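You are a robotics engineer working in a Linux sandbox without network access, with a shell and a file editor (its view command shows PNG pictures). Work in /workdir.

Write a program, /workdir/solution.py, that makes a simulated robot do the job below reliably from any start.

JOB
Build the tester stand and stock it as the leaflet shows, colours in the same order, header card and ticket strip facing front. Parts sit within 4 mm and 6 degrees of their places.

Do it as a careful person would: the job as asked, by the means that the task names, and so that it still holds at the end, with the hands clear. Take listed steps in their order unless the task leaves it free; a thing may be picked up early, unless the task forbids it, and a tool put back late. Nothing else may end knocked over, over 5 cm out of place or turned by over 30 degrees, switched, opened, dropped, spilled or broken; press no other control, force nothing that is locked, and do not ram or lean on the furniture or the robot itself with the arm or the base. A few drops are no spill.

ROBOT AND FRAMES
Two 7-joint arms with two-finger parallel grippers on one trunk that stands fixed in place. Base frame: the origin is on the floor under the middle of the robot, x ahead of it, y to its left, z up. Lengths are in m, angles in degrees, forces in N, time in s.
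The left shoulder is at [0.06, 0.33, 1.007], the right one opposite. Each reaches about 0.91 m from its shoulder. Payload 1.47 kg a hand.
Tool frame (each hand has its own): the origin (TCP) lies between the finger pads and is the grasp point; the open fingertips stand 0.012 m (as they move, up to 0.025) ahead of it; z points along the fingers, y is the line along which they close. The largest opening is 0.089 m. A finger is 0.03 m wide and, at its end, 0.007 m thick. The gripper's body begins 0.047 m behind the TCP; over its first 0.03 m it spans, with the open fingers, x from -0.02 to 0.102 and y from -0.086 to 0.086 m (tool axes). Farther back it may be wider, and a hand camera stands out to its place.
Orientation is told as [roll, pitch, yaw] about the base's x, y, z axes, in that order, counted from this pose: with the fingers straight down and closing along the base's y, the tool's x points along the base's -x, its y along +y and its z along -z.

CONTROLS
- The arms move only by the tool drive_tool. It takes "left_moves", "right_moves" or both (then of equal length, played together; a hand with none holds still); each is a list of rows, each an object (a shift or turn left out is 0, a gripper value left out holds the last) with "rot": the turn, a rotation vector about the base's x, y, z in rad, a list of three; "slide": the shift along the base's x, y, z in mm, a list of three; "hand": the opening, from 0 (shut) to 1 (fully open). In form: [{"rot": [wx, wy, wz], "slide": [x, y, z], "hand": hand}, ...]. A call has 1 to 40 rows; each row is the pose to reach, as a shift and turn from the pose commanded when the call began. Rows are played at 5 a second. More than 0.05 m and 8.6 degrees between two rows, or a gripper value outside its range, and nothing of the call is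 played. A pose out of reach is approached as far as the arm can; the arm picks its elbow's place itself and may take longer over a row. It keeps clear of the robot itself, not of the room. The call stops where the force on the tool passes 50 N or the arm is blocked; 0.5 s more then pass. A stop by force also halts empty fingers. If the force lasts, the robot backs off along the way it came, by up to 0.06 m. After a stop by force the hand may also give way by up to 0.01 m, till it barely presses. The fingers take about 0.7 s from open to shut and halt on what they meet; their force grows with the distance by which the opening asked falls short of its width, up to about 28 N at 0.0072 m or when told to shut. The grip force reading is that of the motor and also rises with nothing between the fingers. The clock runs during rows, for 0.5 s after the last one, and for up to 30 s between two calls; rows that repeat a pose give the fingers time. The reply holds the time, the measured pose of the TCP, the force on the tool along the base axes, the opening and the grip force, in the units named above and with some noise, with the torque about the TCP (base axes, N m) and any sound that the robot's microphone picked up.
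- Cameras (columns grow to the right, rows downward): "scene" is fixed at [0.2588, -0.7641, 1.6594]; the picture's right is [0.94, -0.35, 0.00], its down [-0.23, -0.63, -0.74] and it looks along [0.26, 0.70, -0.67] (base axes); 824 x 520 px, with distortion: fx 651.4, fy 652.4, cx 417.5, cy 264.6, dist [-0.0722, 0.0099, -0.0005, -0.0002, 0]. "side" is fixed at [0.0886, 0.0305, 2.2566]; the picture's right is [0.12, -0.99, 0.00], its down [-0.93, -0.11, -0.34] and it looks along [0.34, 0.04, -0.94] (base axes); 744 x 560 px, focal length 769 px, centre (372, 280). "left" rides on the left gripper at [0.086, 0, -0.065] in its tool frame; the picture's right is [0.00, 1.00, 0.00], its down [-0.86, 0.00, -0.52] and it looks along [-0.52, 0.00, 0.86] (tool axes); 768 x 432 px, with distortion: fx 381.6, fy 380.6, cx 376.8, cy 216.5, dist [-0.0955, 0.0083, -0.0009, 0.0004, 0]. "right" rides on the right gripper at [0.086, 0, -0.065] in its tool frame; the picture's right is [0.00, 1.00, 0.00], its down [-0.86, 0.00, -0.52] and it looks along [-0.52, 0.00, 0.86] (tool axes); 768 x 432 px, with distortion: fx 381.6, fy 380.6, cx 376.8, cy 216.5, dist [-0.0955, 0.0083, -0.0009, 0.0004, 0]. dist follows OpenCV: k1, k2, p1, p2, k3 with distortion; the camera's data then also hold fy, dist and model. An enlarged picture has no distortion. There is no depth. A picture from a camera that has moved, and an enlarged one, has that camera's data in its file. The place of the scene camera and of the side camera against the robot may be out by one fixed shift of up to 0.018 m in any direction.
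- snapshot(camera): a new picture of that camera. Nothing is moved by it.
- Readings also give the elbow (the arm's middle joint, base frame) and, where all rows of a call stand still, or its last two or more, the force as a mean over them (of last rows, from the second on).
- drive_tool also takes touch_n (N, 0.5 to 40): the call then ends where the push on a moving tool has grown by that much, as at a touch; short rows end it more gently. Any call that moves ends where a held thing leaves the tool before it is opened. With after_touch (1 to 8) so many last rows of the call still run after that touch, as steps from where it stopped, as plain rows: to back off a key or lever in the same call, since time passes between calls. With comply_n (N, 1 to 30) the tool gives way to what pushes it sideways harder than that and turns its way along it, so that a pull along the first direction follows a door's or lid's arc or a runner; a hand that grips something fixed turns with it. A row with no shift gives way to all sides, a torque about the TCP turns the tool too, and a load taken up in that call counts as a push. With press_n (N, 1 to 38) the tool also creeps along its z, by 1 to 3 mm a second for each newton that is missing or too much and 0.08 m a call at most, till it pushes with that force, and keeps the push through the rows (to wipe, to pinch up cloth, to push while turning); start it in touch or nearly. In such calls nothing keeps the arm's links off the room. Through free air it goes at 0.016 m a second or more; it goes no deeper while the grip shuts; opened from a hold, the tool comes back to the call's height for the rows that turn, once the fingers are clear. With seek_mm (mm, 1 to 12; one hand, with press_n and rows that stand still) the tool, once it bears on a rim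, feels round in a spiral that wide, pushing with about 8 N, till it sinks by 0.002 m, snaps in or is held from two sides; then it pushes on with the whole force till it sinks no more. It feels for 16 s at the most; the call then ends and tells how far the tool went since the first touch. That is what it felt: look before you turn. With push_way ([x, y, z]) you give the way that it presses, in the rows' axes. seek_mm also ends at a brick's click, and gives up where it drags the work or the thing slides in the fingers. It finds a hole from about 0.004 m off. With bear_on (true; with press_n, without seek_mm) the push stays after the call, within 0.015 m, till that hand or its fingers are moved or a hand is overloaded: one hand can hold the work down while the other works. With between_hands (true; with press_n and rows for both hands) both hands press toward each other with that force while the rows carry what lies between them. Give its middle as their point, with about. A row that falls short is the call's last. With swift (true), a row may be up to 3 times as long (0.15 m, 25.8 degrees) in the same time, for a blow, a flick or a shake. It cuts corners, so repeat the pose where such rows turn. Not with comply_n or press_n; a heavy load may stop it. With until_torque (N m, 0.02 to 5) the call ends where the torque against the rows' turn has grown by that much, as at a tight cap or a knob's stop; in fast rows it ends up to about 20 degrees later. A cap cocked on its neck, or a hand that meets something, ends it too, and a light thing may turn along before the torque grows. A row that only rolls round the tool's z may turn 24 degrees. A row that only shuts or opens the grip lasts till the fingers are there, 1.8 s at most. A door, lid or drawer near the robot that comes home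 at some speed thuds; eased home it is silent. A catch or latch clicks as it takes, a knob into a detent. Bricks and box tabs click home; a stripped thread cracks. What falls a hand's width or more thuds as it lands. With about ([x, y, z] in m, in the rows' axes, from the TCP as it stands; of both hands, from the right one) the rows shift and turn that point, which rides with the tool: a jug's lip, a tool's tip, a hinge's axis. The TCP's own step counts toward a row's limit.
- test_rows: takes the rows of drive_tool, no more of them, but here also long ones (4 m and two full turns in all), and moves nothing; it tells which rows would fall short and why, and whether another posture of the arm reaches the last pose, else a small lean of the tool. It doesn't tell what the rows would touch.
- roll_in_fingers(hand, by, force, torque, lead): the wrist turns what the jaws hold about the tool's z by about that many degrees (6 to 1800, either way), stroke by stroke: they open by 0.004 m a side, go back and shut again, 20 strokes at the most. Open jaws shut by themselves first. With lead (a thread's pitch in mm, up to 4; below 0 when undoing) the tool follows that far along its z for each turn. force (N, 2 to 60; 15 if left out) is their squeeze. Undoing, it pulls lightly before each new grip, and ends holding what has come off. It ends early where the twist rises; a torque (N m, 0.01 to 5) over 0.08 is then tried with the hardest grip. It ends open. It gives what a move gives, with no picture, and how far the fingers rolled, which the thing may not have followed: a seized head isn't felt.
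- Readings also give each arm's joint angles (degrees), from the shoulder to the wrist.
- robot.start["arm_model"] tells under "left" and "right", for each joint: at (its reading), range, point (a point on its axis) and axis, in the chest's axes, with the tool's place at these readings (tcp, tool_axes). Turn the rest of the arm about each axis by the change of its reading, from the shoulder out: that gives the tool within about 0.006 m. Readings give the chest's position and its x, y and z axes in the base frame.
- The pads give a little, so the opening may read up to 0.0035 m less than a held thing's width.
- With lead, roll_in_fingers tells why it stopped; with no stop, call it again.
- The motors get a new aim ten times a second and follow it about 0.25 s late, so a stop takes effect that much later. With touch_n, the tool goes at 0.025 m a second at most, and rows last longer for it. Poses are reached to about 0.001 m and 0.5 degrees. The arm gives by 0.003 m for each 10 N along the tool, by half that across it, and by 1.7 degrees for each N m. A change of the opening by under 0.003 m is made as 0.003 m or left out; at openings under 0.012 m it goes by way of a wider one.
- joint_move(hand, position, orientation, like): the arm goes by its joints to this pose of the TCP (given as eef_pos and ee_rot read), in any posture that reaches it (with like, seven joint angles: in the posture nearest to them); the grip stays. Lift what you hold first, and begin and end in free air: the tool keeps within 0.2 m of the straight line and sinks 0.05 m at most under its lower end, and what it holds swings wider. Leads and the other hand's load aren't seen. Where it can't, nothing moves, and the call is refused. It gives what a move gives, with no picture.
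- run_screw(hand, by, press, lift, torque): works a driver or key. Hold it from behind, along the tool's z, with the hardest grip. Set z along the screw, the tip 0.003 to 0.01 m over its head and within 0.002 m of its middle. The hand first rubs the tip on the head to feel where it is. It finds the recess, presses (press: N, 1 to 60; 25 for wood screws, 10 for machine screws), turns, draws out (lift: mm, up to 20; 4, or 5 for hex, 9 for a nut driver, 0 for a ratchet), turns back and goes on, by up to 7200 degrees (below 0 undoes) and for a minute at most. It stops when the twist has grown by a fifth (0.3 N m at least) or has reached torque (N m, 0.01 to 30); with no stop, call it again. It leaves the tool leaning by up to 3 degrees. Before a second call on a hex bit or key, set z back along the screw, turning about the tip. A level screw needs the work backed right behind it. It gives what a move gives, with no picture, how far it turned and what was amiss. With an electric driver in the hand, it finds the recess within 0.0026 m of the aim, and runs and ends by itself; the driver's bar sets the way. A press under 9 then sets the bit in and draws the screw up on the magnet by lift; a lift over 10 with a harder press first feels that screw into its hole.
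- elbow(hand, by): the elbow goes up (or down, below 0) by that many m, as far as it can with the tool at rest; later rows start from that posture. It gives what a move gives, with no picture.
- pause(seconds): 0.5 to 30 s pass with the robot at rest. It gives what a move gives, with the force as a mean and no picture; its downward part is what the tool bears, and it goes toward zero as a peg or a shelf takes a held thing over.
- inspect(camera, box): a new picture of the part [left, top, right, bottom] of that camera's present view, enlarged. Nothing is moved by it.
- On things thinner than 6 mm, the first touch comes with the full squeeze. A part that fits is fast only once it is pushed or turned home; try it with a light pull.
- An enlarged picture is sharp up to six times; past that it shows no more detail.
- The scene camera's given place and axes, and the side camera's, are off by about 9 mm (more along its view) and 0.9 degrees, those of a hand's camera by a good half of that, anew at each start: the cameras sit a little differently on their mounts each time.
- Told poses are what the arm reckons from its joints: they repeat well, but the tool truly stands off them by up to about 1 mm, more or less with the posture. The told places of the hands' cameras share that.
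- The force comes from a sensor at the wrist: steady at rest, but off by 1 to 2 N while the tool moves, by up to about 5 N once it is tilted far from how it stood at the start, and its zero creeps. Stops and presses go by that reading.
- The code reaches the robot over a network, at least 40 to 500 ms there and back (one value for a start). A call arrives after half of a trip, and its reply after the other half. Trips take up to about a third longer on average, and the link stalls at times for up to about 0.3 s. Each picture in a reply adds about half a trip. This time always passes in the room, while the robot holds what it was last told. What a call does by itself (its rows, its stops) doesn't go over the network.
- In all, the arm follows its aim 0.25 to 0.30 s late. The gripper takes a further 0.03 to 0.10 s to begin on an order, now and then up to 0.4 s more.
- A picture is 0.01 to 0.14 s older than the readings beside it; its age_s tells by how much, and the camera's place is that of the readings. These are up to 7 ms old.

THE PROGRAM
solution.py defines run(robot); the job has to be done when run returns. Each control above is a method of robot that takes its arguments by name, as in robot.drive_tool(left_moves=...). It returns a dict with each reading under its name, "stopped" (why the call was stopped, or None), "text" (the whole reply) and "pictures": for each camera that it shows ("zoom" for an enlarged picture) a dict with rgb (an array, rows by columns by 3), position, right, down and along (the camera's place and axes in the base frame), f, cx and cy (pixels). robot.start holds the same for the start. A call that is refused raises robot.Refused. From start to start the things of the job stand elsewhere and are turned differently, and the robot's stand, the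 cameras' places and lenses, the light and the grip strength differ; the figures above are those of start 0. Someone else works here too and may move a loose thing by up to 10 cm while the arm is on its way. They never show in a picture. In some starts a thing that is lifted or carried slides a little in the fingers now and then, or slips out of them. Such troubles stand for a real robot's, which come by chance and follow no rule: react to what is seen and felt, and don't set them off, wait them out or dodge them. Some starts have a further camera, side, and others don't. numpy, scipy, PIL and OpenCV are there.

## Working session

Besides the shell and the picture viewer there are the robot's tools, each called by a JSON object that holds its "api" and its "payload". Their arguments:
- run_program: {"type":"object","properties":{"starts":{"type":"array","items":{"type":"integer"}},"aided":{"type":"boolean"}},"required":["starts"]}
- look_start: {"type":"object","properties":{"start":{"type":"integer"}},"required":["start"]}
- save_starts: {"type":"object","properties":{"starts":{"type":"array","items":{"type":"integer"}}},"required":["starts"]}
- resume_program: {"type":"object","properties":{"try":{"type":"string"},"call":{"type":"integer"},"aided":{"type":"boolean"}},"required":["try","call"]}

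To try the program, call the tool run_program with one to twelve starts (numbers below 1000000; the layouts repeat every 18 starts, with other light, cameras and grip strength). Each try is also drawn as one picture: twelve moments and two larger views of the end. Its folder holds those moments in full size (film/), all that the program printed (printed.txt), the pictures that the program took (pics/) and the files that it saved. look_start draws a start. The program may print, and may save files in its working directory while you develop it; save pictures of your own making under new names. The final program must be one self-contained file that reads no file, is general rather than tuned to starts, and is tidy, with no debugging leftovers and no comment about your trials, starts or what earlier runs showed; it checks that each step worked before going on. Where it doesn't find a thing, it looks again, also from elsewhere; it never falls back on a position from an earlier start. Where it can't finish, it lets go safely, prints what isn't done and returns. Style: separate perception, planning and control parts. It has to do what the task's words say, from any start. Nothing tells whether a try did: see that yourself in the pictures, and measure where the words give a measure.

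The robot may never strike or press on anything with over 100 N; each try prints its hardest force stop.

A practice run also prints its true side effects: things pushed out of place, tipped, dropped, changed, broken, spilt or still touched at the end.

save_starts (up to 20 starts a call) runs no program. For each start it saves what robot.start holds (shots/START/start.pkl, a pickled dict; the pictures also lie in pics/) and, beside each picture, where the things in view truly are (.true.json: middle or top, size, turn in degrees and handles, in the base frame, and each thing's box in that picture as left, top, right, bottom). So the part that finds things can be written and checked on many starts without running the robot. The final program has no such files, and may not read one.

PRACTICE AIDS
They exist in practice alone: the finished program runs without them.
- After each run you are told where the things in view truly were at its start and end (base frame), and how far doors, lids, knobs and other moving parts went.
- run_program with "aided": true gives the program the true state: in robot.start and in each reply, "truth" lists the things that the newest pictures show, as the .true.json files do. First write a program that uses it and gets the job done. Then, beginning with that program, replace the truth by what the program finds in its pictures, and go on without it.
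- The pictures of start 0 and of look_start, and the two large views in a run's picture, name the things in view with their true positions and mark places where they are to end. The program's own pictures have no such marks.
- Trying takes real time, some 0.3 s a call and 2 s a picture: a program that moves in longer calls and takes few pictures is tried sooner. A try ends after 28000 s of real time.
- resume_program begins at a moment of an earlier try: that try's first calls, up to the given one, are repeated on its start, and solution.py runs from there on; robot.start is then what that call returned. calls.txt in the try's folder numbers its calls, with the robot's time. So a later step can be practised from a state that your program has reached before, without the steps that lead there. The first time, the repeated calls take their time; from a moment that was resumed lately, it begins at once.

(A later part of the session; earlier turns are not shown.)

```bash
cd /workdir && cat src/00_head* src/10_geometry* src/20_shapes* src/25_parts*
```

```text
import itertools
from dataclasses import dataclass
from functools import cached_property, lru_cache

import cv2
import numpy as np
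from scipy.ndimage import gaussian_filter1d
from scipy.spatial.transform import Rotation

# ======================================================================================
# Geometry (all lengths in mm, poses as 4 x 4 matrices)
# ======================================================================================

X, Y, Z = np.eye(3)


def unit(v):
    v = np.asarray(v, float)
    return v / np.maximum(np.linalg.norm(v, axis=-1, keepdims=True), 1e-12)


def frame(rotation=np.eye(3), origin=(0, 0, 0)):
    pose = np.eye(4)
    pose[:3, :3], pose[:3, 3] = rotation, origin
    return pose


def shift(x=0.0, y=0.0, z=0.0):
    return frame(origin=(x, y, z))


def turn(axis, degrees):
    return frame(Rotation.from_rotvec(np.radians(degrees) * unit(axis)).as_matrix())


def flat(x, y, z, yaw):
    """An upright pose at this place."""
    return shift(x, y, z) @ turn(Z, yaw)


def inverse(pose):
    back = pose[:3, :3].T
    return frame(back, -back @ pose[:3, 3])


def carry(pose, points):
    return np.asarray(points, float) @ pose[:3, :3].T + pose[:3, 3]


def twisted(pose, slide, rotvec, centre):
    """The pose after a turn about a point and a shift, both given in base axes."""
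    rotation = Rotation.from_rotvec(rotvec).as_matrix()
    return frame(rotation, centre - rotation @ centre + slide) @ pose


def rotvec_between(start, goal):
    return Rotation.from_matrix(goal[:3, :3] @ start[:3, :3].T).as_rotvec()


def angle_between(start, goal):
    return np.degrees(np.linalg.norm(rotvec_between(start, goal)))


def distance(a, b):
    return np.linalg.norm(a[:3, 3] - b[:3, 3])


def between(start, goal, share):
    return twisted(start, share * (goal[:3, 3] - start[:3, 3]), share * rotvec_between(start, goal), start[:3, 3])


def nearest_on(poses, pose):
    """The pose on a line of poses that is nearest to this one."""
    line = [between(a, b, share) for a, b in zip(poses, poses[1:]) for share in np.linspace(0, 1, 12)]
    return min(line, key=lambda other: distance(other, pose))


def yaw_of(pose):
    return np.degrees(np.arctan2(pose[1, 0], pose[0, 0]))


def tilt_of(pose):
    return np.degrees(np.arccos(np.clip(pose[2, 2], -1, 1)))


def wrap(degrees, period=360.0):
    return (degrees + period / 2) % period - period / 2


def ring(count):
    angles = np.linspace(0, 2 * np.pi, count, endpoint=False)
    return np.stack([np.cos(angles), np.sin(angles), 0 * angles], 1)


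def spots(low, high, pitch):
    """The middles of equal stretches, about a pitch long, from low to high."""
    return np.linspace(low, high, 2 * max(1, round((high - low) / pitch)) + 1)[1::2]


# ======================================================================================
# Shapes: what the parts and the gripper look like
# ======================================================================================

# A cue is a mix of log R, G, B that is higher on a part than beside it.
CUES = {
    "white": (0.33, 0.34, 0.33), "teal": (-1.0, 0.4, 0.45), "wood": (1.0, -0.3, -0.7), "gold": (0.5, 0.4, -0.9),
    "red": (1.0, -0.6, -0.4), "yellow": (0.5, 0.4, -0.9), "green": (-0.5, 1.0, -0.5), "blue": (-0.9, 0.0, 0.9),
    "purple": (0.3, -1.0, 0.7),
}


def rows_of(*fields):
    return np.stack(np.broadcast_arrays(*fields), 1).astype(float)


class Shape:
    """Convex solids (for hiding and clearance), the edges by which a camera measures them, and for
    finding them: skin (points and their areas as normals, by colour) and halo (points just outside)."""

    SPACING = 2.0

    def __init__(self, colour=None):
        self.colour = colour
        self.solids, self.corner_sets, self.barrels, self.skin = [], [], [], {}
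        self.colours = set()
        self.edges = np.zeros((0, 6, 3))
        self.halo = np.zeros((0, 3, 3))

    @cached_property
    def corners(self):
        return np.vstack(self.corner_sets)

    @cached_property
    def middle(self):
        return (self.corners.min(0) + self.corners.max(0)) / 2

    @cached_property
    def sizes(self):
        return np.ptp(self.corners, axis=0)

    @property
    def stands_on_edge(self):
        return self.sizes[:2].min() < 8

    @cached_property
    def radius(self):
        return np.linalg.norm(self.corners - self.middle, axis=1).max()

    @cached_property
    def wires(self):
        """Points along the edges of the solids, for measuring clearances."""
        points = []
        for corners in self.corner_sets:
            box = [(k, k | bit) for k in range(8) for bit in (1, 2, 4) if not k & bit]
            for a, b in box if len(corners) == 8 else [(k, k + 12) for k in range(12)]:
                points.append(np.linspace(corners[a], corners[b], 2 + int(np.linalg.norm(corners[b] - corners[a]) / 6)))
        return np.vstack(points)

    def box(self, low, high, pose=np.eye(4)):
        normals = np.vstack([np.eye(3), -np.eye(3)]) @ pose[:3, :3].T
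        self.solids.append((normals, np.r_[high, np.negative(low)] + normals @ pose[:3, 3]))
        self.corner_sets.append(carry(pose, list(itertools.product(*zip(low, high)))))

    def cylinder(self, radius, low, high, colour):
        around = ring(12)
        self.solids.append((np.vstack([around, Z, -Z]), np.r_[[radius] * 12, high, -low]))
        self.corner_sets.append(np.vstack([around * radius + low * Z, around * radius + high * Z]))
        if colour == self.colour:
            self.barrels.append((radius, low, high))
        around, lean = ring(8), 0.42 * np.cross(Z, ring(8))
        heights = spots(low, high, 16)
        for z in heights:
            self.paint(colour, radius * around + z * Z, around * 0.79 * radius * (high - low) / len(heights))
            self.halo = np.concatenate([self.halo, rows_of((radius + 4) * around + z * Z, around + lean, around - lean)])

    def paint(self, colour, points, area):
        self.colours.add(colour)
        patch = rows_of(np.reshape(points, (-1, 3)), area)
        self.skin[colour] = np.concatenate([self.skin.get(colour, np.zeros((0, 2, 3))), patch])

    def painted_box(self, low, high, pitch):
        self.box(low, high)
        lines = [spots(a, b, pitch) for a, b in zip(low, high)]
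        for axis, (level, sign) in itertools.product(range(3), ((low, -1), (high, 1))):
            points = list(itertools.product(*lines[:axis], [level[axis]], *lines[axis + 1:]))
            area = np.delete(np.subtract(high, low), axis).prod() / len(points)
            self.paint(self.colour, points, sign * area * np.eye(3)[axis])

    def _add(self, points, tangent, face, wall, cue, rim):
        """An edge lies between a face and a wall. A rim (the wall's height) counts whenever its
        face is seen; other edges count only where they are part of the outline."""
        edges = rows_of(points, tangent, face, wall, CUES[cue], np.full(3, rim))
        self.edges = np.concatenate([self.edges, edges])
        if cue == self.colour:
            point, _, face, wall = edges[len(edges) % 12 // 2::12, :4].transpose(1, 0, 2)
            halo = rows_of(point + 2 * wall, face, -face) if rim else rows_of(point + 3.5 * (face + wall), face, wall)
            self.halo = np.concatenate([self.halo, halo])

    def line(self, a, b, face, wall, cue, rim=0.0):
        a, b = np.array(a, float), np.array(b, float)
        length = np.linalg.norm(b - a)
        inset = min(1.5, length / 3)
        steps = np.linspace(inset, length - inset, max(2, int(length / self.SPACING)))[:, None]
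        self._add(a + steps * unit(b - a), unit(b - a), face, wall, cue, rim)

    def loop(self, points, face, cue, rim=0.0):
        """The edges round a face, which lies to the left of them when seen from outside."""
        for a, b in zip(points, np.roll(points, -1, 0)):
            self.line(a, b, face, unit(np.cross(np.subtract(b, a), face)), cue, rim)

    def opening(self, xs, ys, z, depth):
        self.loop([(xs[0], ys[0], z), (xs[0], ys[1], z), (xs[1], ys[1], z), (xs[1], ys[0], z)], Z, "white", depth)

    def circle(self, centre, radius, face, cue, depth=0.0):
        """The end of a cylinder or, with a depth, the rim of a hole."""
        out = ring(int(2 * np.pi * radius / 1.5))
        self._add(centre + radius * out, np.cross(Z, out), face, -out if depth else out, cue, depth)

    def band(self, radius, z, away):
        """The line round a cylinder where the shape's colour ends; it is absent toward away."""
        out = ring(int(2 * np.pi * radius / 1.5))
        edges = rows_of(radius * out + z * Z, np.cross(Z, out), out, away, CUES[self.colour], np.full(3, 1e-3))
        self.edges = np.concatenate([self.edges, edges])

    def prism(self, outline, through):
        """All outline edges of a polygon that is drawn out along a vector."""
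        outline, through = np.array(outline, float), np.array(through, float)
        self.loop(outline + through, unit(through), self.colour)
        self.loop(outline[::-1], -unit(through), self.colour)
        walls = unit(np.cross(np.roll(outline, -1, 0) - outline, through))
        for corner, before, after in zip(outline, np.roll(walls, 1, 0), walls):
            if np.cross(before, after) @ through > 0:
                self.line(corner, corner + through, before, after, self.colour)

    def edges_seen_from(self, eye):
        """The edges, with the outlines of the round parts as they appear from this point."""
        found = [self.edges]
        away = np.hypot(eye[0], eye[1])
        for (radius, low, high), sign in itertools.product(self.barrels, (-1, 1)):
            if away > radius + 4:
                heights = np.arange(low + 1.5, high - 1, self.SPACING)[:, None]
                angle = np.arctan2(eye[1], eye[0]) + sign * np.arccos(radius / away)
                out = np.array([np.cos(angle), np.sin(angle), 0])
                lean = 0.3 * np.cross(Z, out)
                found.append(rows_of(radius * out + heights * Z, Z, out + lean, out - lean, CUES[self.colour], np.zeros(3)))
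        return np.concatenate(found)

    def gap_to(self, points):
        """How far these points are outside the shape (a low estimate; below 0 inside)."""
        return np.min([(points @ normals.T - limits).max(-1) for normals, limits in self.solids], 0)

    def first_hits(self, eye, rays, margin):
        """At what multiple of its length each ray from the eye enters the shape (infinite if it misses)."""
        hits = np.full(len(rays), np.inf)
        for normals, limits in self.solids:
            room = limits + margin - normals @ eye
            if room.min() > 0:
                continue
            rate = rays @ normals.T
            at = room / np.where(np.abs(rate) < 1e-9, 1e-9, rate)
            enter = np.where(rate <= -1e-9, at, 0).max(1)
            leave = np.where(rate > -1e-9, at, np.inf).min(1)
            hits = np.where(enter < leave, np.minimum(hits, enter), hits)
        return hits


class Body:
    """A shape at a pose."""

    def __init__(self, name, shape, pose):
        self.name, self.shape, self.pose = name, shape, pose

    def at(self, pose):
        return Body(self.name, self.shape, pose)

    def corners(self):
        return carry(self.pose, self.shape.corners)

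    def middle(self):
        return carry(self.pose, self.shape.middle)

    def top(self):
        return self.corners()[:, 2].max()

    def gap_to(self, others, enough=15.0):
        """The least distance to any of the others (below 0 if they overlap), as far as it is under enough."""
        gap, middle = enough, self.middle()
        for other in others:
            if np.linalg.norm(other.middle() - middle) < self.shape.radius + other.shape.radius + gap:
                for solid, wired in ((self, other), (other, self)):
                    points = carry(inverse(solid.pose) @ wired.pose, wired.shape.wires)
                    corners = solid.shape.corners
                    points = points[((points > corners.min(0) - enough) & (points < corners.max(0) + enough)).all(1)]
                    if len(points):
                        gap = min(gap, solid.shape.gap_to(points).min())
        return gap


def free_lengths(eye, sights, bodies, margin):
    """How far these sight lines (unit vectors) run from the eye before they meet one of the bodies."""
    lengths = np.full(len(sights), np.inf)
    for body in bodies:
        offset = body.middle() - eye
        near = offset @ offset - np.maximum(sights @ offset, 0) ** 2 < (body.shape.radius + 3) ** 2
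        if near.any():
            back = inverse(body.pose)
            hits = body.shape.first_hits(carry(back, eye), sights[near] @ back[:3, :3].T, margin)
            lengths[near] = np.minimum(lengths[near], hits)
    return lengths


def unhidden(eye, points, bodies, margin=1.5):
    """Which of the points are seen from the eye, past the bodies."""
    return free_lengths(eye, unit(points - eye), bodies, margin) >= np.linalg.norm(points - eye, axis=1)


# Part frames: x along the stand (to the right as seen from its front), y to the back, z up from the foot.
COLOURS = ("red", "yellow", "green", "blue", "purple")
HOLES = np.arange(-2, 3) * 36.0
SIDE_X = 102.0
TRAY_RIM = 16.0
PAD_THICKNESS = 7.0
PARTS_TRAY_FRONT = -97.0
LEAFLET_DOT_HEIGHT, LEAFLET_DOT_PITCH = 52.0, 13.75
SIDE_OUTLINE = [(-56, 0), (56, 0), (56, 112), (51.4, 112), (51.4, 92), (46.8, 92), (46.8, 112), (40, 112), (40, 72),
                (24, 72), (24, 84), (8, 84), (8, 72), (-8, 72), (-8, 38), (-24, 38), (-24, 50), (-40, 50), (-40, 38),
                (-56, 38)]


def block_shape(length, depth, height, colour, pitch):
    shape, x, y = Shape(colour), length / 2, depth / 2
    shape.painted_box((-x, -y, 0), (x, y, height), pitch)
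    shape.prism([(-x, -y, 0), (x, -y, 0), (x, y, 0), (-x, y, 0)], height * Z)
    return shape


def plinth_shape():
    shape = block_shape(240, 140, 18, "teal", 40)
    for x in (-SIDE_X, SIDE_X):
        shape.opening((x - 3.6, x + 3.6), (-50.6, 62.6), 18, 12)
    shape.opening((-60.8, 60.8), (-62.7, -57.3), 18, 12)
    shape.opening((-90.8, 90.8), (4.2, 39.8), 18, 6)
    return shape


def side_shape():
    shape = Shape("wood")
    shape.prism([(-3, y, z) for y, z in SIDE_OUTLINE], 6 * X)
    for (front, back), (low, high) in (((-56, -8), (0, 38)), ((-40, -24), (38, 50)), ((-8, 56), (0, 72)),
                                       ((8, 24), (72, 84)), ((40, 56), (72, 112))):
        shape.painted_box((-3, front, low), (3, back, high), 20)
    return shape


def shelf_shape(hole):
    shape = Shape("white")
    shape.box((-116, -21, 0), (116, 21, 6))
    shape.prism([(-116, -21, 0), (116, -21, 0), (116, 21, 0), (-116, 21, 0)], 6 * Z)
    for z, face in ((6, Z), (0, -Z)):
        rails = [(x, y, z) for x in spots(-116, 116, 22) for y in (-17, 17)]
        webs = [(x + sign * (hole / 2 + 2), 0, z) for x in HOLES for sign in (-1, 1)]
        shape.paint("white", rails + webs, 250 * face)
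        for x in HOLES:
            shape.circle((x, 0, z), hole / 2, face, "white", 6)
    for x in (-SIDE_X, SIDE_X):
        shape.opening((x - 4.05, x + 4.05), (-8.85, 8.85), 6, 6)
    return shape


def header_shape():
    shape = Shape("teal")
    notches = [(x + dx, z) for x in (-SIDE_X, SIDE_X) for dx, z in ((-3.5, 0), (-3.5, 12), (3.5, 12), (3.5, 0))]
    shape.prism([(x, 2, z) for x, z in [(-116, 0)] + notches + [(116, 0), (116, 80), (-116, 80)]], -4 * Y)
    shape.painted_box((-116, -2, 0), (116, 2, 80), 26)
    return shape


def round_shape(colour, cylinders):
    """Cylinders on one another, each given as (radius, low, high, colour)."""
    shape = Shape(colour)
    for cylinder in cylinders:
        shape.cylinder(*cylinder)
    for (radius, low, high, paint), face in ((cylinders[0], -Z), (cylinders[-1], Z)):
        shape.paint(paint, (high if face[2] > 0 else low) * Z + 0.6 * radius * ring(6), 0.52 * radius ** 2 * face)
    return shape


def bottle_shape(colour):
    shape = round_shape(colour, [(12.8, 0, 41, colour), (13.1, 41, 62, colour), (10, 67, 86, "white")])
    shape.circle(1.0 * Z, 12.9, -Z, colour)
    shape.band(10.2, 68.3, Z)
    shape.circle(86 * Z, 9.5, Z, "white")
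    return shape


def balm_shape(colour):
    shape = round_shape(colour, [(10, 0, 8.5, "white"), (9.6, 8.5, 33, colour), (9.9, 33, 68, colour)])
    shape.circle(0 * Z, 9.65, -Z, "white")
    shape.band(9.7, 8.6, -Z)
    shape.circle(67.7 * Z, 9.7, Z, colour)
    return shape


def tray_shape(half, front, back, inserts):
    """A tray with its rim and with inserts, each given as (low corner, high corner)."""
    shape = Shape()
    shape.box((-half, front, 0), (half, back, 4))
    for x in (-half, half - 3):
        shape.box((x, front, 0), (x + 3, back, TRAY_RIM))
    for y in (front, back - 3):
        shape.box((-half, y, 0), (half, y + 3, TRAY_RIM))
    for low, high in inserts:
        shape.box(low, high)
    return shape


def parts_tray_shape():
    """Its origin lies under the middle of the low shelf."""
    bearers = [((x - 5, -29, 0), (x + 5, 103, 20)) for x in (-53, 53)]
    blocks = [(x, 126) for x in (-102, -30, 30, 102)] + [(x, 163) for x in (-74, 74)]
    holders = [((x - 8, y - 9, 0), (x + 8, y + 9, 20)) for x, y in blocks]
    return tray_shape(137, PARTS_TRAY_FRONT - 1.5, 184, bearers + holders)


def stock_tray_shape():
    """Its origin lies under the middle of the ticket strip."""
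    holders = [((x - 8, -8, 0), (x + 8, 8, 16)) for x in (-42, 42)]
    return tray_shape(131, -32, 158, holders + [((-118, 40, 0), (118, 142, 20))])


def leaflet_shape():
    """Its origin lies at the middle of the row of dots."""
    shape = Shape()
    shape.box((-370, -5, -60), (60, 10, 255), turn(X, -29))
    shape.colours.update(CUES)
    return shape


@lru_cache(maxsize=None)
def gripper_shape(opening):
    shape = Shape()
    tip = fingertip_reach(opening)
    half = opening / 2
    for sign in (-1, 1):
        side = turn(Z, 90 - 90 * sign)
        shape.box((-15.5, half, tip - 41), (15.5, half + PAD_THICKNESS, tip), side)
        shape.box((-8, half + PAD_THICKNESS, tip - 41), (8, half + 14, tip - 9), side)
        shape.box((-14, min(half + 2, 30), -50), (14, half + 19, tip - 41), side)
        shape.box((-8, half + 10, -90), (8, np.interp(opening, (0, 22, 44, 89), (53, 64, 73, 87)), tip - 54), side)
    shape.box((-26, -54, -160), (26, 54, -47))
    shape.box((-48, -48, -290), (48, 48, -160))
    shape.box((-58, -30, -120), (-26, 30, -78))
    shape.box((26, -15, -115), (75, 15, -80))
    shape.box((72, -22, -105), (112, 22, -56))
    return shape


def fingertip_reach(opening):
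    return np.interp(opening, (0, 22, 44, 66, 89), (24.5, 25, 23.3, 19.3, 12))


@dataclass(frozen=True)
class Grip:
    """A way to hold a part: the point that the fingertips reach to, the hand's yaw and pitch to the part,
    the part's thickness between the fingers, and how much worse than the best way this is."""

    tip: tuple
    yaw: float
    pitch: float
    width: float
    cost: float


def grips(tips, yaws, width, pitches=(0, 10, -10, 20, -20)):
    """All combinations; tips and yaws are given best first."""
    return [Grip(tip, yaw, pitch, width, 1.5 * (k > 0) + 0.5 * (k + rank) + abs(pitch) / 5)
            for (k, tip), (rank, yaw), pitch in itertools.product(enumerate(tips), enumerate(yaws), pitches)]


@dataclass(eq=False)
class Part(Body):
    """A body that goes on the stand.

    seat: its pose in the plinth's frame; poise: its pose, from there, when it is let go;
    entry: how far above that it meets its guides; anchors: (name, point in the plinth's frame) of the
    parts that guide it; turns: the yaws under which it stays the same; falls: the ways it can lie
    when it has fallen over; rests: the most that it stands above the table in its tray."""

    name: str
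    shape: Shape
    seat: np.ndarray
    entry: float
    grips: list
    turns: tuple = (0,)
    anchors: tuple = ()
    falls: tuple = ()
    rests: float = 7.0
    poise: np.ndarray = None
    printed: bool = False
    pose: np.ndarray = None


def parts_in_order(colours):
    """The leaflet's steps 2 to 6, with the stock's colours from left to right."""
    def on_sides(y, z):
        return ("left side", (-SIDE_X, y, z)), ("right side", (SIDE_X, y, z))

    def along(xs, zs):
        return [(x, 0, z) for z in zs for x in xs]

    ends, round_about, on_back = (0, 180), tuple(range(0, 360, 15)), (turn(X, -90),)
    parts = [Part("riser", block_shape(180, 34, 33, "wood", 22), shift(0, 22, 12), 6,
                  grips(along((0, 40, -40), [16]), ends, 34), ends)]
    parts += [Part(name, side_shape(), shift(x, 6, 6), 12, grips([(0, 14, 50)], (90, 270), 6), falls=(turn(Y, 90), turn(Y, -90)))
              for name, x in (("right side", SIDE_X), ("left side", -SIDE_X))]
    parts += [Part(name, shelf_shape(hole), shift(0, y, z), 12, grips(along((0, 30, -30), (deep, 1)), ends, 42), ends,
                   on_sides(y, z + 12), rests=22)
              for name, hole, y, z, deep in (("low shelf", 21.7, -26, 44, -5.5), ("high shelf", 28, 22, 78, -9))]
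    stock = list(zip(colours, HOLES))[::-1]
    parts += [Part(colour + " bottle", bottle_shape(colour), shift(x, 22, 45), 39, grips([(0, 0, 69)], ends, 20), round_about,
                   (("high shelf", (x, 22, 84)),), on_back) for colour, x in stock]
    clear_of_neighbour, clear_of_shelf = shift(z=5), shift(0, 0.5, 5.5) @ turn(X, 9)
    parts += [Part(colour + " balm", balm_shape(colour), shift(x, -26, 18), 27, grips([(0, 0, 51)], [90], 19.5), round_about,
                   (("low shelf", (x, -26, 50)),), on_back, poise=clear_of_neighbour) for colour, x in stock]
    parts += [Part("ticket strip", block_shape(120, 4, 32, "gold", 14), shift(0, -60, 6), 6.8, grips([(0, 0, 18)], ends, 4),
                   falls=on_back, poise=clear_of_shelf, printed=True),
              Part("header card", header_shape(), shift(0, 55.1, 86), 32, grips(along((0, 35, -35), [58]), ends, 4),
                   anchors=on_sides(55.1, 118), falls=on_back, printed=True)]
    return parts
```

```bash
cd /workdir && cat src/30_vision* src/35_search* src/37_leaflet*
```

```text
# ======================================================================================
# Perception: pictures, edges and the fitting of poses
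# ======================================================================================

# In the plane of log(R/G) and log(B/G): hue and its width in degrees, faintest and clear chroma.
HUES = {
    "teal": (178, 22, 0.05, 0.16), "wood": (-60, 8, 0.2, 0.34), "gold": (-79, 7, 0.35, 0.55),
    "red": (-7, 14, 0.2, 0.45), "yellow": (-82, 7, 0.45, 0.8), "green": (-131, 14, 0.2, 0.45),
    "blue": (132, 16, 0.18, 0.38), "purple": (62, 16, 0.18, 0.38),
}
DEPTH_STEP = 3


class View:
    """A picture with its lens and the pose of its camera (axes: right, down, along)."""

    def __init__(self, picture, correction=np.eye(4), white=None):
        axes = np.stack([picture["right"], picture["down"], picture["along"]], 1)
        self.told = frame(Rotation.from_matrix(axes).as_matrix(), 1000 * np.asarray(picture["position"]))
        self.pose = self.told @ correction
        self.rgb = np.asarray(picture["rgb"])[..., :3].astype(np.float32)
        self.size = np.array(self.rgb.shape[1::-1])
        self.focal = np.array([picture["f"], picture.get("fy") or picture["f"]])
        self.centre = np.array([picture["cx"], picture["cy"]]) - 0.5
        self.dist = np.zeros(5) if picture.get("dist") is None else np.asarray(picture["dist"], float)
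        self.white = white_of(self.rgb) if white is None else white
        self.blockers = []
        self._masks, self._depths = {}, {}

    @property
    def eye(self):
        return self.pose[:3, 3]

    def project(self, points):
        """Pixels of base-frame points; far outside the picture for those out of the lens's field."""
        local = (np.asarray(points, float) - self.eye) @ self.pose[:3, :3]
        depth = np.maximum(local[..., 2], 1e-3)
        x, y = local[..., 0] / depth, local[..., 1] / depth
        k1, k2, p1, p2, k3 = self.dist
        r2 = np.minimum(x * x + y * y, 2.6)
        gain = 1 + r2 * (k1 + r2 * (k2 + r2 * k3))
        bent = np.stack([x * gain + 2 * p1 * x * y + p2 * (r2 + 2 * x * x),
                         y * gain + 2 * p2 * x * y + p1 * (r2 + 2 * y * y)], -1)
        return np.clip(bent * self.focal + self.centre, -9000, 9000)

    def rays(self, pixels):
        lens = np.array([[self.focal[0], 0, self.centre[0]], [0, self.focal[1], self.centre[1]], [0, 0, 1]])
        ideal = cv2.undistortPoints(np.asarray(pixels, float).reshape(-1, 1, 2), lens, self.dist)[:, 0]
        return np.c_[ideal, np.ones(len(ideal))] @ self.pose[:3, :3].T

    def on_level(self, pixels, z):
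        """Where the sight lines of these pixels meet the level z."""
        rays = self.rays(pixels)
        return self.eye + rays * ((z - self.eye[2]) / np.minimum(rays[:, 2:], -1e-3))

    def scale_at(self, points):
        """Pixels per mm at these points."""
        return self.focal[0] / np.linalg.norm(points - self.eye, axis=-1)

    def within(self, pixels, border=0):
        return ((pixels >= border) & (pixels <= self.size - 1 - border)).all(-1)

    def mask(self, colour):
        """How surely each pixel shows this colour (0 to 1)."""
        if not self._masks:
            level = np.log(cv2.GaussianBlur(self.rgb, (0, 0), 0.7) / self.white.astype(np.float32) + 0.02)
            red, blue = level[..., 0] - level[..., 1], level[..., 2] - level[..., 1]
            self._tones = np.degrees(np.arctan2(blue, red)), np.hypot(red, blue), np.exp(level.mean(2))
        if colour not in self._masks:
            hue, chroma, light = self._tones
            if colour == "white":
                found = ramp(chroma, 0.10, 0.05) * ramp(light, 0.5, 0.8)
            else:
                middle, width, faint, clear = HUES[colour]
                found = ramp(np.abs(wrap(hue - middle)), 1.5 * width, width) * ramp(chroma, faint, clear)
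                found *= ramp(light, 0.06, 0.11)
            self._masks[colour] = found.astype(np.float32)
        return self._masks[colour]

    @cached_property
    def _sights(self):
        pixels = np.stack(np.meshgrid(*(np.arange(0, n, DEPTH_STEP) + (DEPTH_STEP - 1) / 2 for n in self.size)), -1)
        return unit(self.rays(pixels)).reshape(*pixels.shape[:2], 3)

    def depth_of(self, body):
        """The distance to the body at every few pixels."""
        key = body.shape, body.pose.tobytes(), self.pose.tobytes()
        if self._depths.get(body.name, [None])[0] != key:
            margin = 2.0 if body in self.blockers else 0.5
            lengths = free_lengths(self.eye, self._sights.reshape(-1, 3), [body], margin)
            self._depths[body.name] = key, lengths.reshape(self._sights.shape[:2]).astype(np.float32)
        return self._depths[body.name][1]

    def depth_map(self, bodies, struck=()):
        """At each pixel, the distance to the nearest of the hands and these bodies; 0 on those struck out."""
        coarse = np.min([self.depth_of(body) for body in self.blockers + list(bodies)], 0)
        for body in struck:
            coarse[np.isfinite(self.depth_of(body))] = 0
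        return coarse.repeat(DEPTH_STEP, 0).repeat(DEPTH_STEP, 1)[:self.size[1], :self.size[0]]


def white_of(rgb):
    """The colour of white things in a picture that shows some."""
    pixels = rgb[::3, ::3].reshape(-1, 3)
    light = pixels.sum(1)
    return np.median(pixels[light >= np.percentile(light, 99.3)], 0)


def alike(colour, other):
    return colour == other or (colour in HUES and other in HUES and abs(wrap(HUES[colour][0] - HUES[other][0])) < 55)


def ramp(values, none, full):
    return np.clip((values - none) / (full - none), 0, 1)


def sample(image, pixels):
    """Bilinear values of an image at an array of pixels (rows x columns x 2)."""
    parts = [cv2.remap(image, part.astype(np.float32), None, cv2.INTER_LINEAR, borderMode=cv2.BORDER_REPLICATE)
             for part in np.array_split(pixels, len(pixels) // 30000 + 1)]
    return np.concatenate(parts)


def visible_edges(view, body, others):
    """The body's edge points that this view shows: (points, outward normals in the picture, cues)."""
    eye = carry(inverse(body.pose), view.eye)
    point, tangent, face, wall, cue, rim = body.shape.edges_seen_from(eye).transpose(1, 0, 2)
    sight = unit(eye - point)
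    facing, walling = (sight * face).sum(1), (sight * wall).sum(1)
    is_rim = rim[:, 0] > 0
    keep = np.where(is_rim, facing > 0.1, facing * walling < 0)
    rotation = body.pose[:3, :3]
    world = carry(body.pose, point)
    pixels = view.project(world)
    along = unit(view.project(world + 0.1 * tangent @ rotation.T) - pixels)
    normal = along[:, ::-1] * (1, -1)
    outward = np.where(is_rim[:, None], wall, face + wall)
    normal *= np.sign(((view.project(world + 0.1 * outward @ rotation.T) - pixels) * normal).sum(1))[:, None]
    wall_width = ((view.project(world - rim * face @ rotation.T) - pixels) * normal).sum(1)
    keep &= ~(is_rim & (walling > 0) & (wall_width > 0.6) & (wall_width < 2.5))
    keep &= view.within(pixels, 4) & (np.abs((sight * tangent).sum(1)) < 0.97)
    keep[keep] = unhidden(view.eye, world[keep], [body], -0.7)
    keep[keep] = unhidden(view.eye, world[keep], [other for other in others + view.blockers if other.name != body.name])
    return world[keep], normal[keep], cue[keep]


def find_edges(view, points, normals, cues, reach):
    """How many pixels along its normal each edge point is seen from where it is expected
    (NaN where no edge with the right cue lies within reach, given in mm)."""
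    scale = view.scale_at(points)[:, None]
    stride = np.maximum(1, scale / 2.5)
    reach = np.maximum(2, reach * scale / stride)
    steps = np.arange(-np.ceil(reach.max()) - 4, np.ceil(reach.max()) + 4.1, 0.5)
    normals = (normals * stride)[:, None]
    lines = view.project(points)[:, None] + steps[None, :, None] * normals
    across = normals[..., ::-1] * (1, -1)
    profiles = sum(sample(view.rgb, lines + side * across) for side in (-1, 0, 1)) / 3
    level = np.einsum("nsc,nc->ns", np.log(profiles + 8), cues)
    drop = -gaussian_filter1d(level, 2.2, axis=1, order=1) * 5.5
    peak = (drop >= np.roll(drop, 1, 1)) & (drop > np.roll(drop, -1, 1)) & (drop > 0.09) & (np.abs(steps) <= reach)
    merit = np.where(peak, np.sqrt(np.abs(drop)) / (1 + (steps / reach) ** 2), 0)
    best, rows = merit.argmax(1), np.arange(len(points))
    best = np.clip(best, 6, len(steps) - 7)

    # The cue picks the edge; its exact place is the steepest change of the plain colours.
    change = unit(profiles[rows, best + 3] - profiles[rows, best - 3])
    slope = gaussian_filter1d(np.einsum("nsc,nc->ns", profiles, change), 1.6, axis=1, order=1)
    near = best[:, None] + np.arange(-3, 4)
    top = near[rows, slope[rows[:, None], near].argmax(1)]
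    before, here, after = (slope[rows, top + k] for k in (-1, 0, 1))
    fraction = np.clip(0.5 * (before - after) / np.minimum(before - 2 * here + after, -1e-6), -1, 1)
    return np.where(merit.max(1) > 0, (steps[top] + 0.5 * fraction) * stride[:, 0], np.nan)


class Freedom:
    """Bodies or views that a fit may move together, and by about how much (mm and degrees,
    along and about the axes of the anchor; without one, of each thing's own pose)."""

    def __init__(self, things, slide=(0, 0, 0), rotate=(0, 0, 0), anchor=None):
        self.things, self.anchor = list(things), anchor
        self.spread = np.r_[np.broadcast_to(slide, 3), np.radians(np.broadcast_to(rotate, 3))]
        self.moved = np.zeros(6)

    def axes_of(self, thing):
        return thing.pose if self.anchor is None else self.anchor

    def columns(self, thing, points, gradient):
        axes = self.axes_of(thing)
        lever = np.cross(points - axes[:3, 3], gradient)
        return np.c_[gradient @ axes[:3, :3], lever @ axes[:3, :3]] * self.spread

    def move(self, step):
        self.moved += step
        step = step * self.spread
        for thing in self.things:
            axes = self.axes_of(thing)
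            thing.pose = twisted(thing.pose, axes[:3, :3] @ step[:3], axes[:3, :3] @ step[3:], axes[:3, 3])


class Match:
    """Edge points of a body, and the lines in a view on which they were seen."""

    def __init__(self, view, body, others, reach):
        self.view, self.body = view, body
        points, self.normals, cues = visible_edges(view, body, others)
        self.local, self.scale = carry(inverse(body.pose), points), view.scale_at(points)
        self.seen = self.place_of(points) + (find_edges(view, points, self.normals, cues, reach) if len(points) else 0)
        self.noise = np.hypot(0.5, 0.15 * self.scale)

    def place_of(self, points):
        return (self.view.project(points) * self.normals).sum(1)

    def errors(self):
        return np.nan_to_num(self.seen - self.place_of(carry(self.body.pose, self.local)), nan=1e3)

    def equations(self, freedoms, tolerance):
        """Weighted rows and errors for one step of a fit; errors beyond the tolerance (mm) count little."""
        points, errors = carry(self.body.pose, self.local), self.errors()
        gradient = np.stack([self.place_of(points + 0.01 * axis) for axis in (X, Y, Z)], 1)
        gradient = 100 * (gradient - self.place_of(points)[:, None])
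        rows = np.zeros((len(points), len(freedoms), 6))
        for k, freedom in enumerate(freedoms):
            for thing, sign in ((self.body, 1), (self.view, -1)):
                if thing in freedom.things:
                    rows[:, k] += freedom.columns(thing, points, sign * gradient)
        weight = 0.4 / self.noise / (1 + (errors / np.maximum(tolerance * self.scale, 1.2 * self.noise)) ** 2)
        return rows.reshape(len(points), 6 * len(freedoms)) * weight[:, None], errors * weight


def fit(views, bodies, freedoms, others=(), reaches=(5, 3, 1.5, 1)):
    """Move the free things till the bodies' edges lie on those in the pictures, searching within each
    of the reaches (mm) in turn. Returns for each body's name the share of its visible edge points that match."""
    everything = list(bodies) + [other for other in others if other.name not in {body.name for body in bodies}]
    for reach in reaches:
        matches = [Match(view, body, everything, reach) for view, body in itertools.product(views, bodies)]
        matches = [match for match in matches if len(match.local)]
        for tolerance in np.array([0.6, 0.3, 0.2]) * reach:
            matrix, pull = np.eye(6 * len(freedoms)), -np.concatenate([freedom.moved for freedom in freedoms])
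            for match in matches:
                rows, errors = match.equations(freedoms, tolerance)
                matrix, pull = matrix + rows.T @ rows, pull + rows.T @ errors
            for freedom, step in zip(freedoms, np.linalg.solve(matrix, pull).reshape(-1, 6)):
                freedom.move(step)
    hits = {body.name: [np.zeros(12)] for body in bodies}
    for match in matches:
        hits[match.body.name].append(np.abs(match.errors()) < 2 * match.noise)
    return {name: np.concatenate(found).mean() for name, found in hits.items()}


# ======================================================================================
# Perception: finding parts by their colours
# ======================================================================================

UPRIGHT = (np.eye(4),)


class Search:
    """Looks for shapes in some views. Known bodies may hide them, and account for their own colours."""

    def __init__(self, views, known=()):
        self.views, self.known = list(views), list(known)
        self.random = np.random.default_rng(1)
        self._maps = {}

    def explain(self, body):
        self.known.append(body)
        self._maps.clear()

    def _open_depth(self, view, colour):
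        """At each pixel, up to what distance a new thing of this colour would show."""
        if (view, colour) not in self._maps:
            struck = [body for body in self.known if any(alike(colour, other) for other in body.shape.colours)]
            self._maps[view, colour] = view.depth_map(self.known, struck)
        return self._maps[view, colour]

    def _lookup(self, view, colour, poses, points):
        """At each of the points under each of the poses: whether it is in plain view, and has the colour."""
        points = points @ poses[:, :3, :3].transpose(0, 2, 1) + poses[:, None, :3, 3]
        pixels = view.project(points)
        spot = np.clip(np.rint(pixels).astype(int), 0, view.size - 1)
        column, row = spot[..., 0], spot[..., 1]
        in_front = np.linalg.norm(points - view.eye, axis=-1) < self._open_depth(view, colour)[row, column] + 6
        return in_front & view.within(pixels), view.mask(colour)[row, column]

    def assess(self, shape, poses, views=None):
        """For each of these poses: how well the shape's colours fill its outline and end there (up to 1),
        and how many full views of it the pictures add up to."""
        total, coverage = 0.0, 0.0
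        for view in views or self.views:
            eye = np.einsum("nji,nj->ni", poses[:, :3, :3], view.eye - poses[:, :3, 3])
            sight = unit(eye - shape.middle)
            hits, seen, area = 0.0, 1e-6, 1e-6
            for colour, skin in shape.skin.items():
                facing = np.maximum(sight @ skin[:, 1].T, 0)
                clear, found = self._lookup(view, colour, poses, skin[:, 0])
                hits, seen, area = hits + (facing * clear * found).sum(1), seen + (facing * clear).sum(1), area + facing.sum(1)
            clear, found = self._lookup(view, shape.colour, poses, shape.halo[:, 0])
            outline = clear * ((sight @ shape.halo[:, 1].T) * (sight @ shape.halo[:, 2].T) < 0)
            spill = (outline * found).sum(1) / (outline.sum(1) + 1)
            total, coverage = total + (hits / seen - 0.8 * spill) * seen / area, coverage + seen / area
        return total / (coverage + 0.25), coverage

    def likeness(self, shape, poses, views=None):
        return self.assess(shape, poses, views)[0]

    def coverage(self, body):
        return self.assess(body.shape, body.pose[None])[1][0]

    def _guesses(self, view, shape, stances, levels, count):
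        """Poses that put some point of the shape on some pixel of its colour."""
        rows, columns = np.nonzero((view.mask(shape.colour) > 0.6) & (self._open_depth(view, shape.colour) > 0))
        if len(rows) < 12:
            return np.zeros((0, 4, 4))
        pick = self.random.integers(len(rows), size=count)
        poses = np.array(stances)[self.random.integers(len(stances), size=count)]
        poses = turned(self.random.uniform(0, 360, (count, 1)) * Z) @ poses
        poses[:, 2, 3] += self.random.uniform(*levels, count) - lowest(shape, poses)
        skin = shape.skin[shape.colour][:, 0]
        points = np.einsum("nij,nj->ni", poses[:, :3, :3], skin[self.random.integers(len(skin), size=count)]) + poses[:, :3, 3]
        poses[:, :3, 3] += view.on_level(np.c_[columns[pick], rows[pick]], points[:, 2:]) - points
        return poses

    def _vary(self, shape, poses, spread, levels, wobble):
        """Random neighbours of these poses; a third of them are far along the shape's length."""
        count, length = len(poses), shape.sizes.max()
        steps = self.random.normal(0, spread, (count, 6)) * (4 + length / 30, 4 + length / 30, 2 + wobble / 4, wobble, wobble, 10)
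        steps[::3] *= 0.2
        steps[::3, :3] += self.random.normal(0, length / 6, (count, 1))[::3] * poses[::3, :3, shape.sizes.argmax()] * (1, 1, 0)
        varied = turned(steps[:, 3:]) @ poses
        varied[:, :3, 3] = middles(shape, poses) + steps[:, :3] - varied[:, :3, :3] @ shape.middle
        rest = lowest(shape, varied)
        varied[:, 2, 3] += np.clip(rest, *levels) - rest
        return varied

    def leaders(self, shape, poses, count, apart):
        """The likeliest few poses that lie some way apart."""
        poses = poses[np.argsort(-self.likeness(shape, poses))]
        long_axes, places = poses[:, :3, shape.sizes.argmax()], middles(shape, poses)
        chosen = [0]
        for k in range(1, len(poses)):
            if len(chosen) == count:
                break
            differs = np.linalg.norm(places[chosen] - places[k], axis=1) + 30 * np.linalg.norm(long_axes[chosen] - long_axes[k], axis=1)
            if differs.min() > apart:
                chosen.append(k)
        return poses[chosen]

    def candidates(self, shape, stances, levels, area, wobble):
        """A few likely poses. Stances are ways of resting, levels the lowest and highest surface that
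        the shape may rest on, area the least and greatest x, y of its middle, wobble (degrees) lets it tip."""
        leaders = []
        for view in self.views:
            poses = self._guesses(view, shape, stances, levels, 2000 + 40 * int(levels[1] - levels[0]))
            places = middles(shape, poses)[:, :2]
            poses = poses[((places > area[0]) & (places < area[1])).all(1)]
            leaders.append(poses[np.argsort(-self.likeness(shape, poses, [view]))[:50]])
        poses = np.concatenate(leaders)
        if not len(poses):
            return []
        rounds = (1.0, 50, 9), (0.7, 30, 12), (0.5, 16, 21), (0.3, 10, 30), (0.2, 6, 30), (0.1, 4, 30)
        for spread, keep, brood in sorted(rounds * (2 if wobble else 1), reverse=True):
            poses = self.leaders(shape, poses, keep, 14)
            poses = np.concatenate([poses, self._vary(shape, np.repeat(poses, brood, 0), spread, levels, wobble)])
        return list(self.leaders(shape, poses, 3, 14))

    def polish(self, part, poses, slide, rotate, reaches, enough=np.inf):
        """Fit the part's edges from each of these poses. Returns the best pose and its merit,
        which counts both colours and edges."""
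        best, best_merit = None, -np.inf
        for pose in poses:
            if best_merit < min(enough, self.likeness(part.shape, pose[None])[0] + 0.7):
                body = part.at(pose)
                freedom = Freedom([body], slide, rotate, anchor=shift(*body.middle()))
                share = fit(self.views, [body], [freedom], self.known, reaches)[body.name]
                merit = self.likeness(part.shape, body.pose[None])[0] + 0.5 * share
                if merit > best_merit:
                    best, best_merit = body.pose, merit
        return best, best_merit

    def find(self, part, stances, levels, area, wobble=0.0):
        """The part's likeliest pose and its merit."""
        poses = self.candidates(part.shape, stances, levels, area, wobble)
        flips = [np.eye(4)] if part.shape.barrels else half_turns(part.shape, stances is not UPRIGHT)
        tipping = 0.5 + wobble / 2
        return self.polish(part, [pose @ flip for pose in poses for flip in flips], (4, 4, 3), (tipping, tipping, 4), (7, 4, 2))


def turned(rotvecs):
    """Poses for an array of rotation vectors in degrees."""
    poses = np.tile(np.eye(4), (len(rotvecs), 1, 1))
    poses[:, :3, :3] = Rotation.from_rotvec(np.radians(rotvecs)).as_matrix()
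    return poses


def middles(shape, poses):
    return poses[:, :3, :3] @ shape.middle + poses[:, :3, 3]


def lowest(shape, poses):
    return poses[:, 2, 3] + (poses[:, 2, :3] @ shape.corners.T).min(1)


def half_turns(shape, any_way_up):
    """The turns about a shape's middle that leave its bounding box as it is."""
    axes = (0 * Z, Z, X, Y) if any_way_up else (0 * Z, Z)
    return [twisted(np.eye(4), 0, np.pi * axis, shape.middle) for axis in axes]


def colour_dots(view, known):
    """The small round patches of stock colours in a view: (colour, pixel, diameter)."""
    clear, dots = np.isinf(view.depth_map(known)), []
    for colour in COLOURS:
        _, _, stats, middles = cv2.connectedComponentsWithStats(np.uint8(view.mask(colour) * clear > 0.4))
        for (_, _, width, height, area), middle in zip(stats[1:], middles[1:]):
            if area > 10 and area > 0.6 * width * height and 0.5 < width / height < 2:
                dots.append((colour, middle, 2 * np.sqrt(area / np.pi)))
    return dots


def rows_of_dots(view, known):
    """The leaflet's plan shows the stock as five evenly spaced dots. Yields the colours of each
    such row from left to right, with their pixels."""
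    dots = colour_dots(view, known)
    for first, last in itertools.combinations(dots, 2):
        spacing = np.linalg.norm(last[1] - first[1]) / 4
        expected = np.linspace(first[1], last[1], 5)
        row = [min(dots, key=lambda dot: np.linalg.norm(dot[1] - place)) for place in expected]
        pixels = np.array([dot[1] for dot in row])
        if (len({dot[0] for dot in row}) == 5 and np.abs(pixels - expected).max() < 0.25 * spacing
                and all(0.33 < dot[2] / spacing < 0.75 for dot in row)):
            rays = unit(view.rays(pixels))
            step = 1 if np.cross(rays[0], rays[-1])[2] < 0 else -1
            yield [dot[0] for dot in row[::step]], pixels[::step]
```

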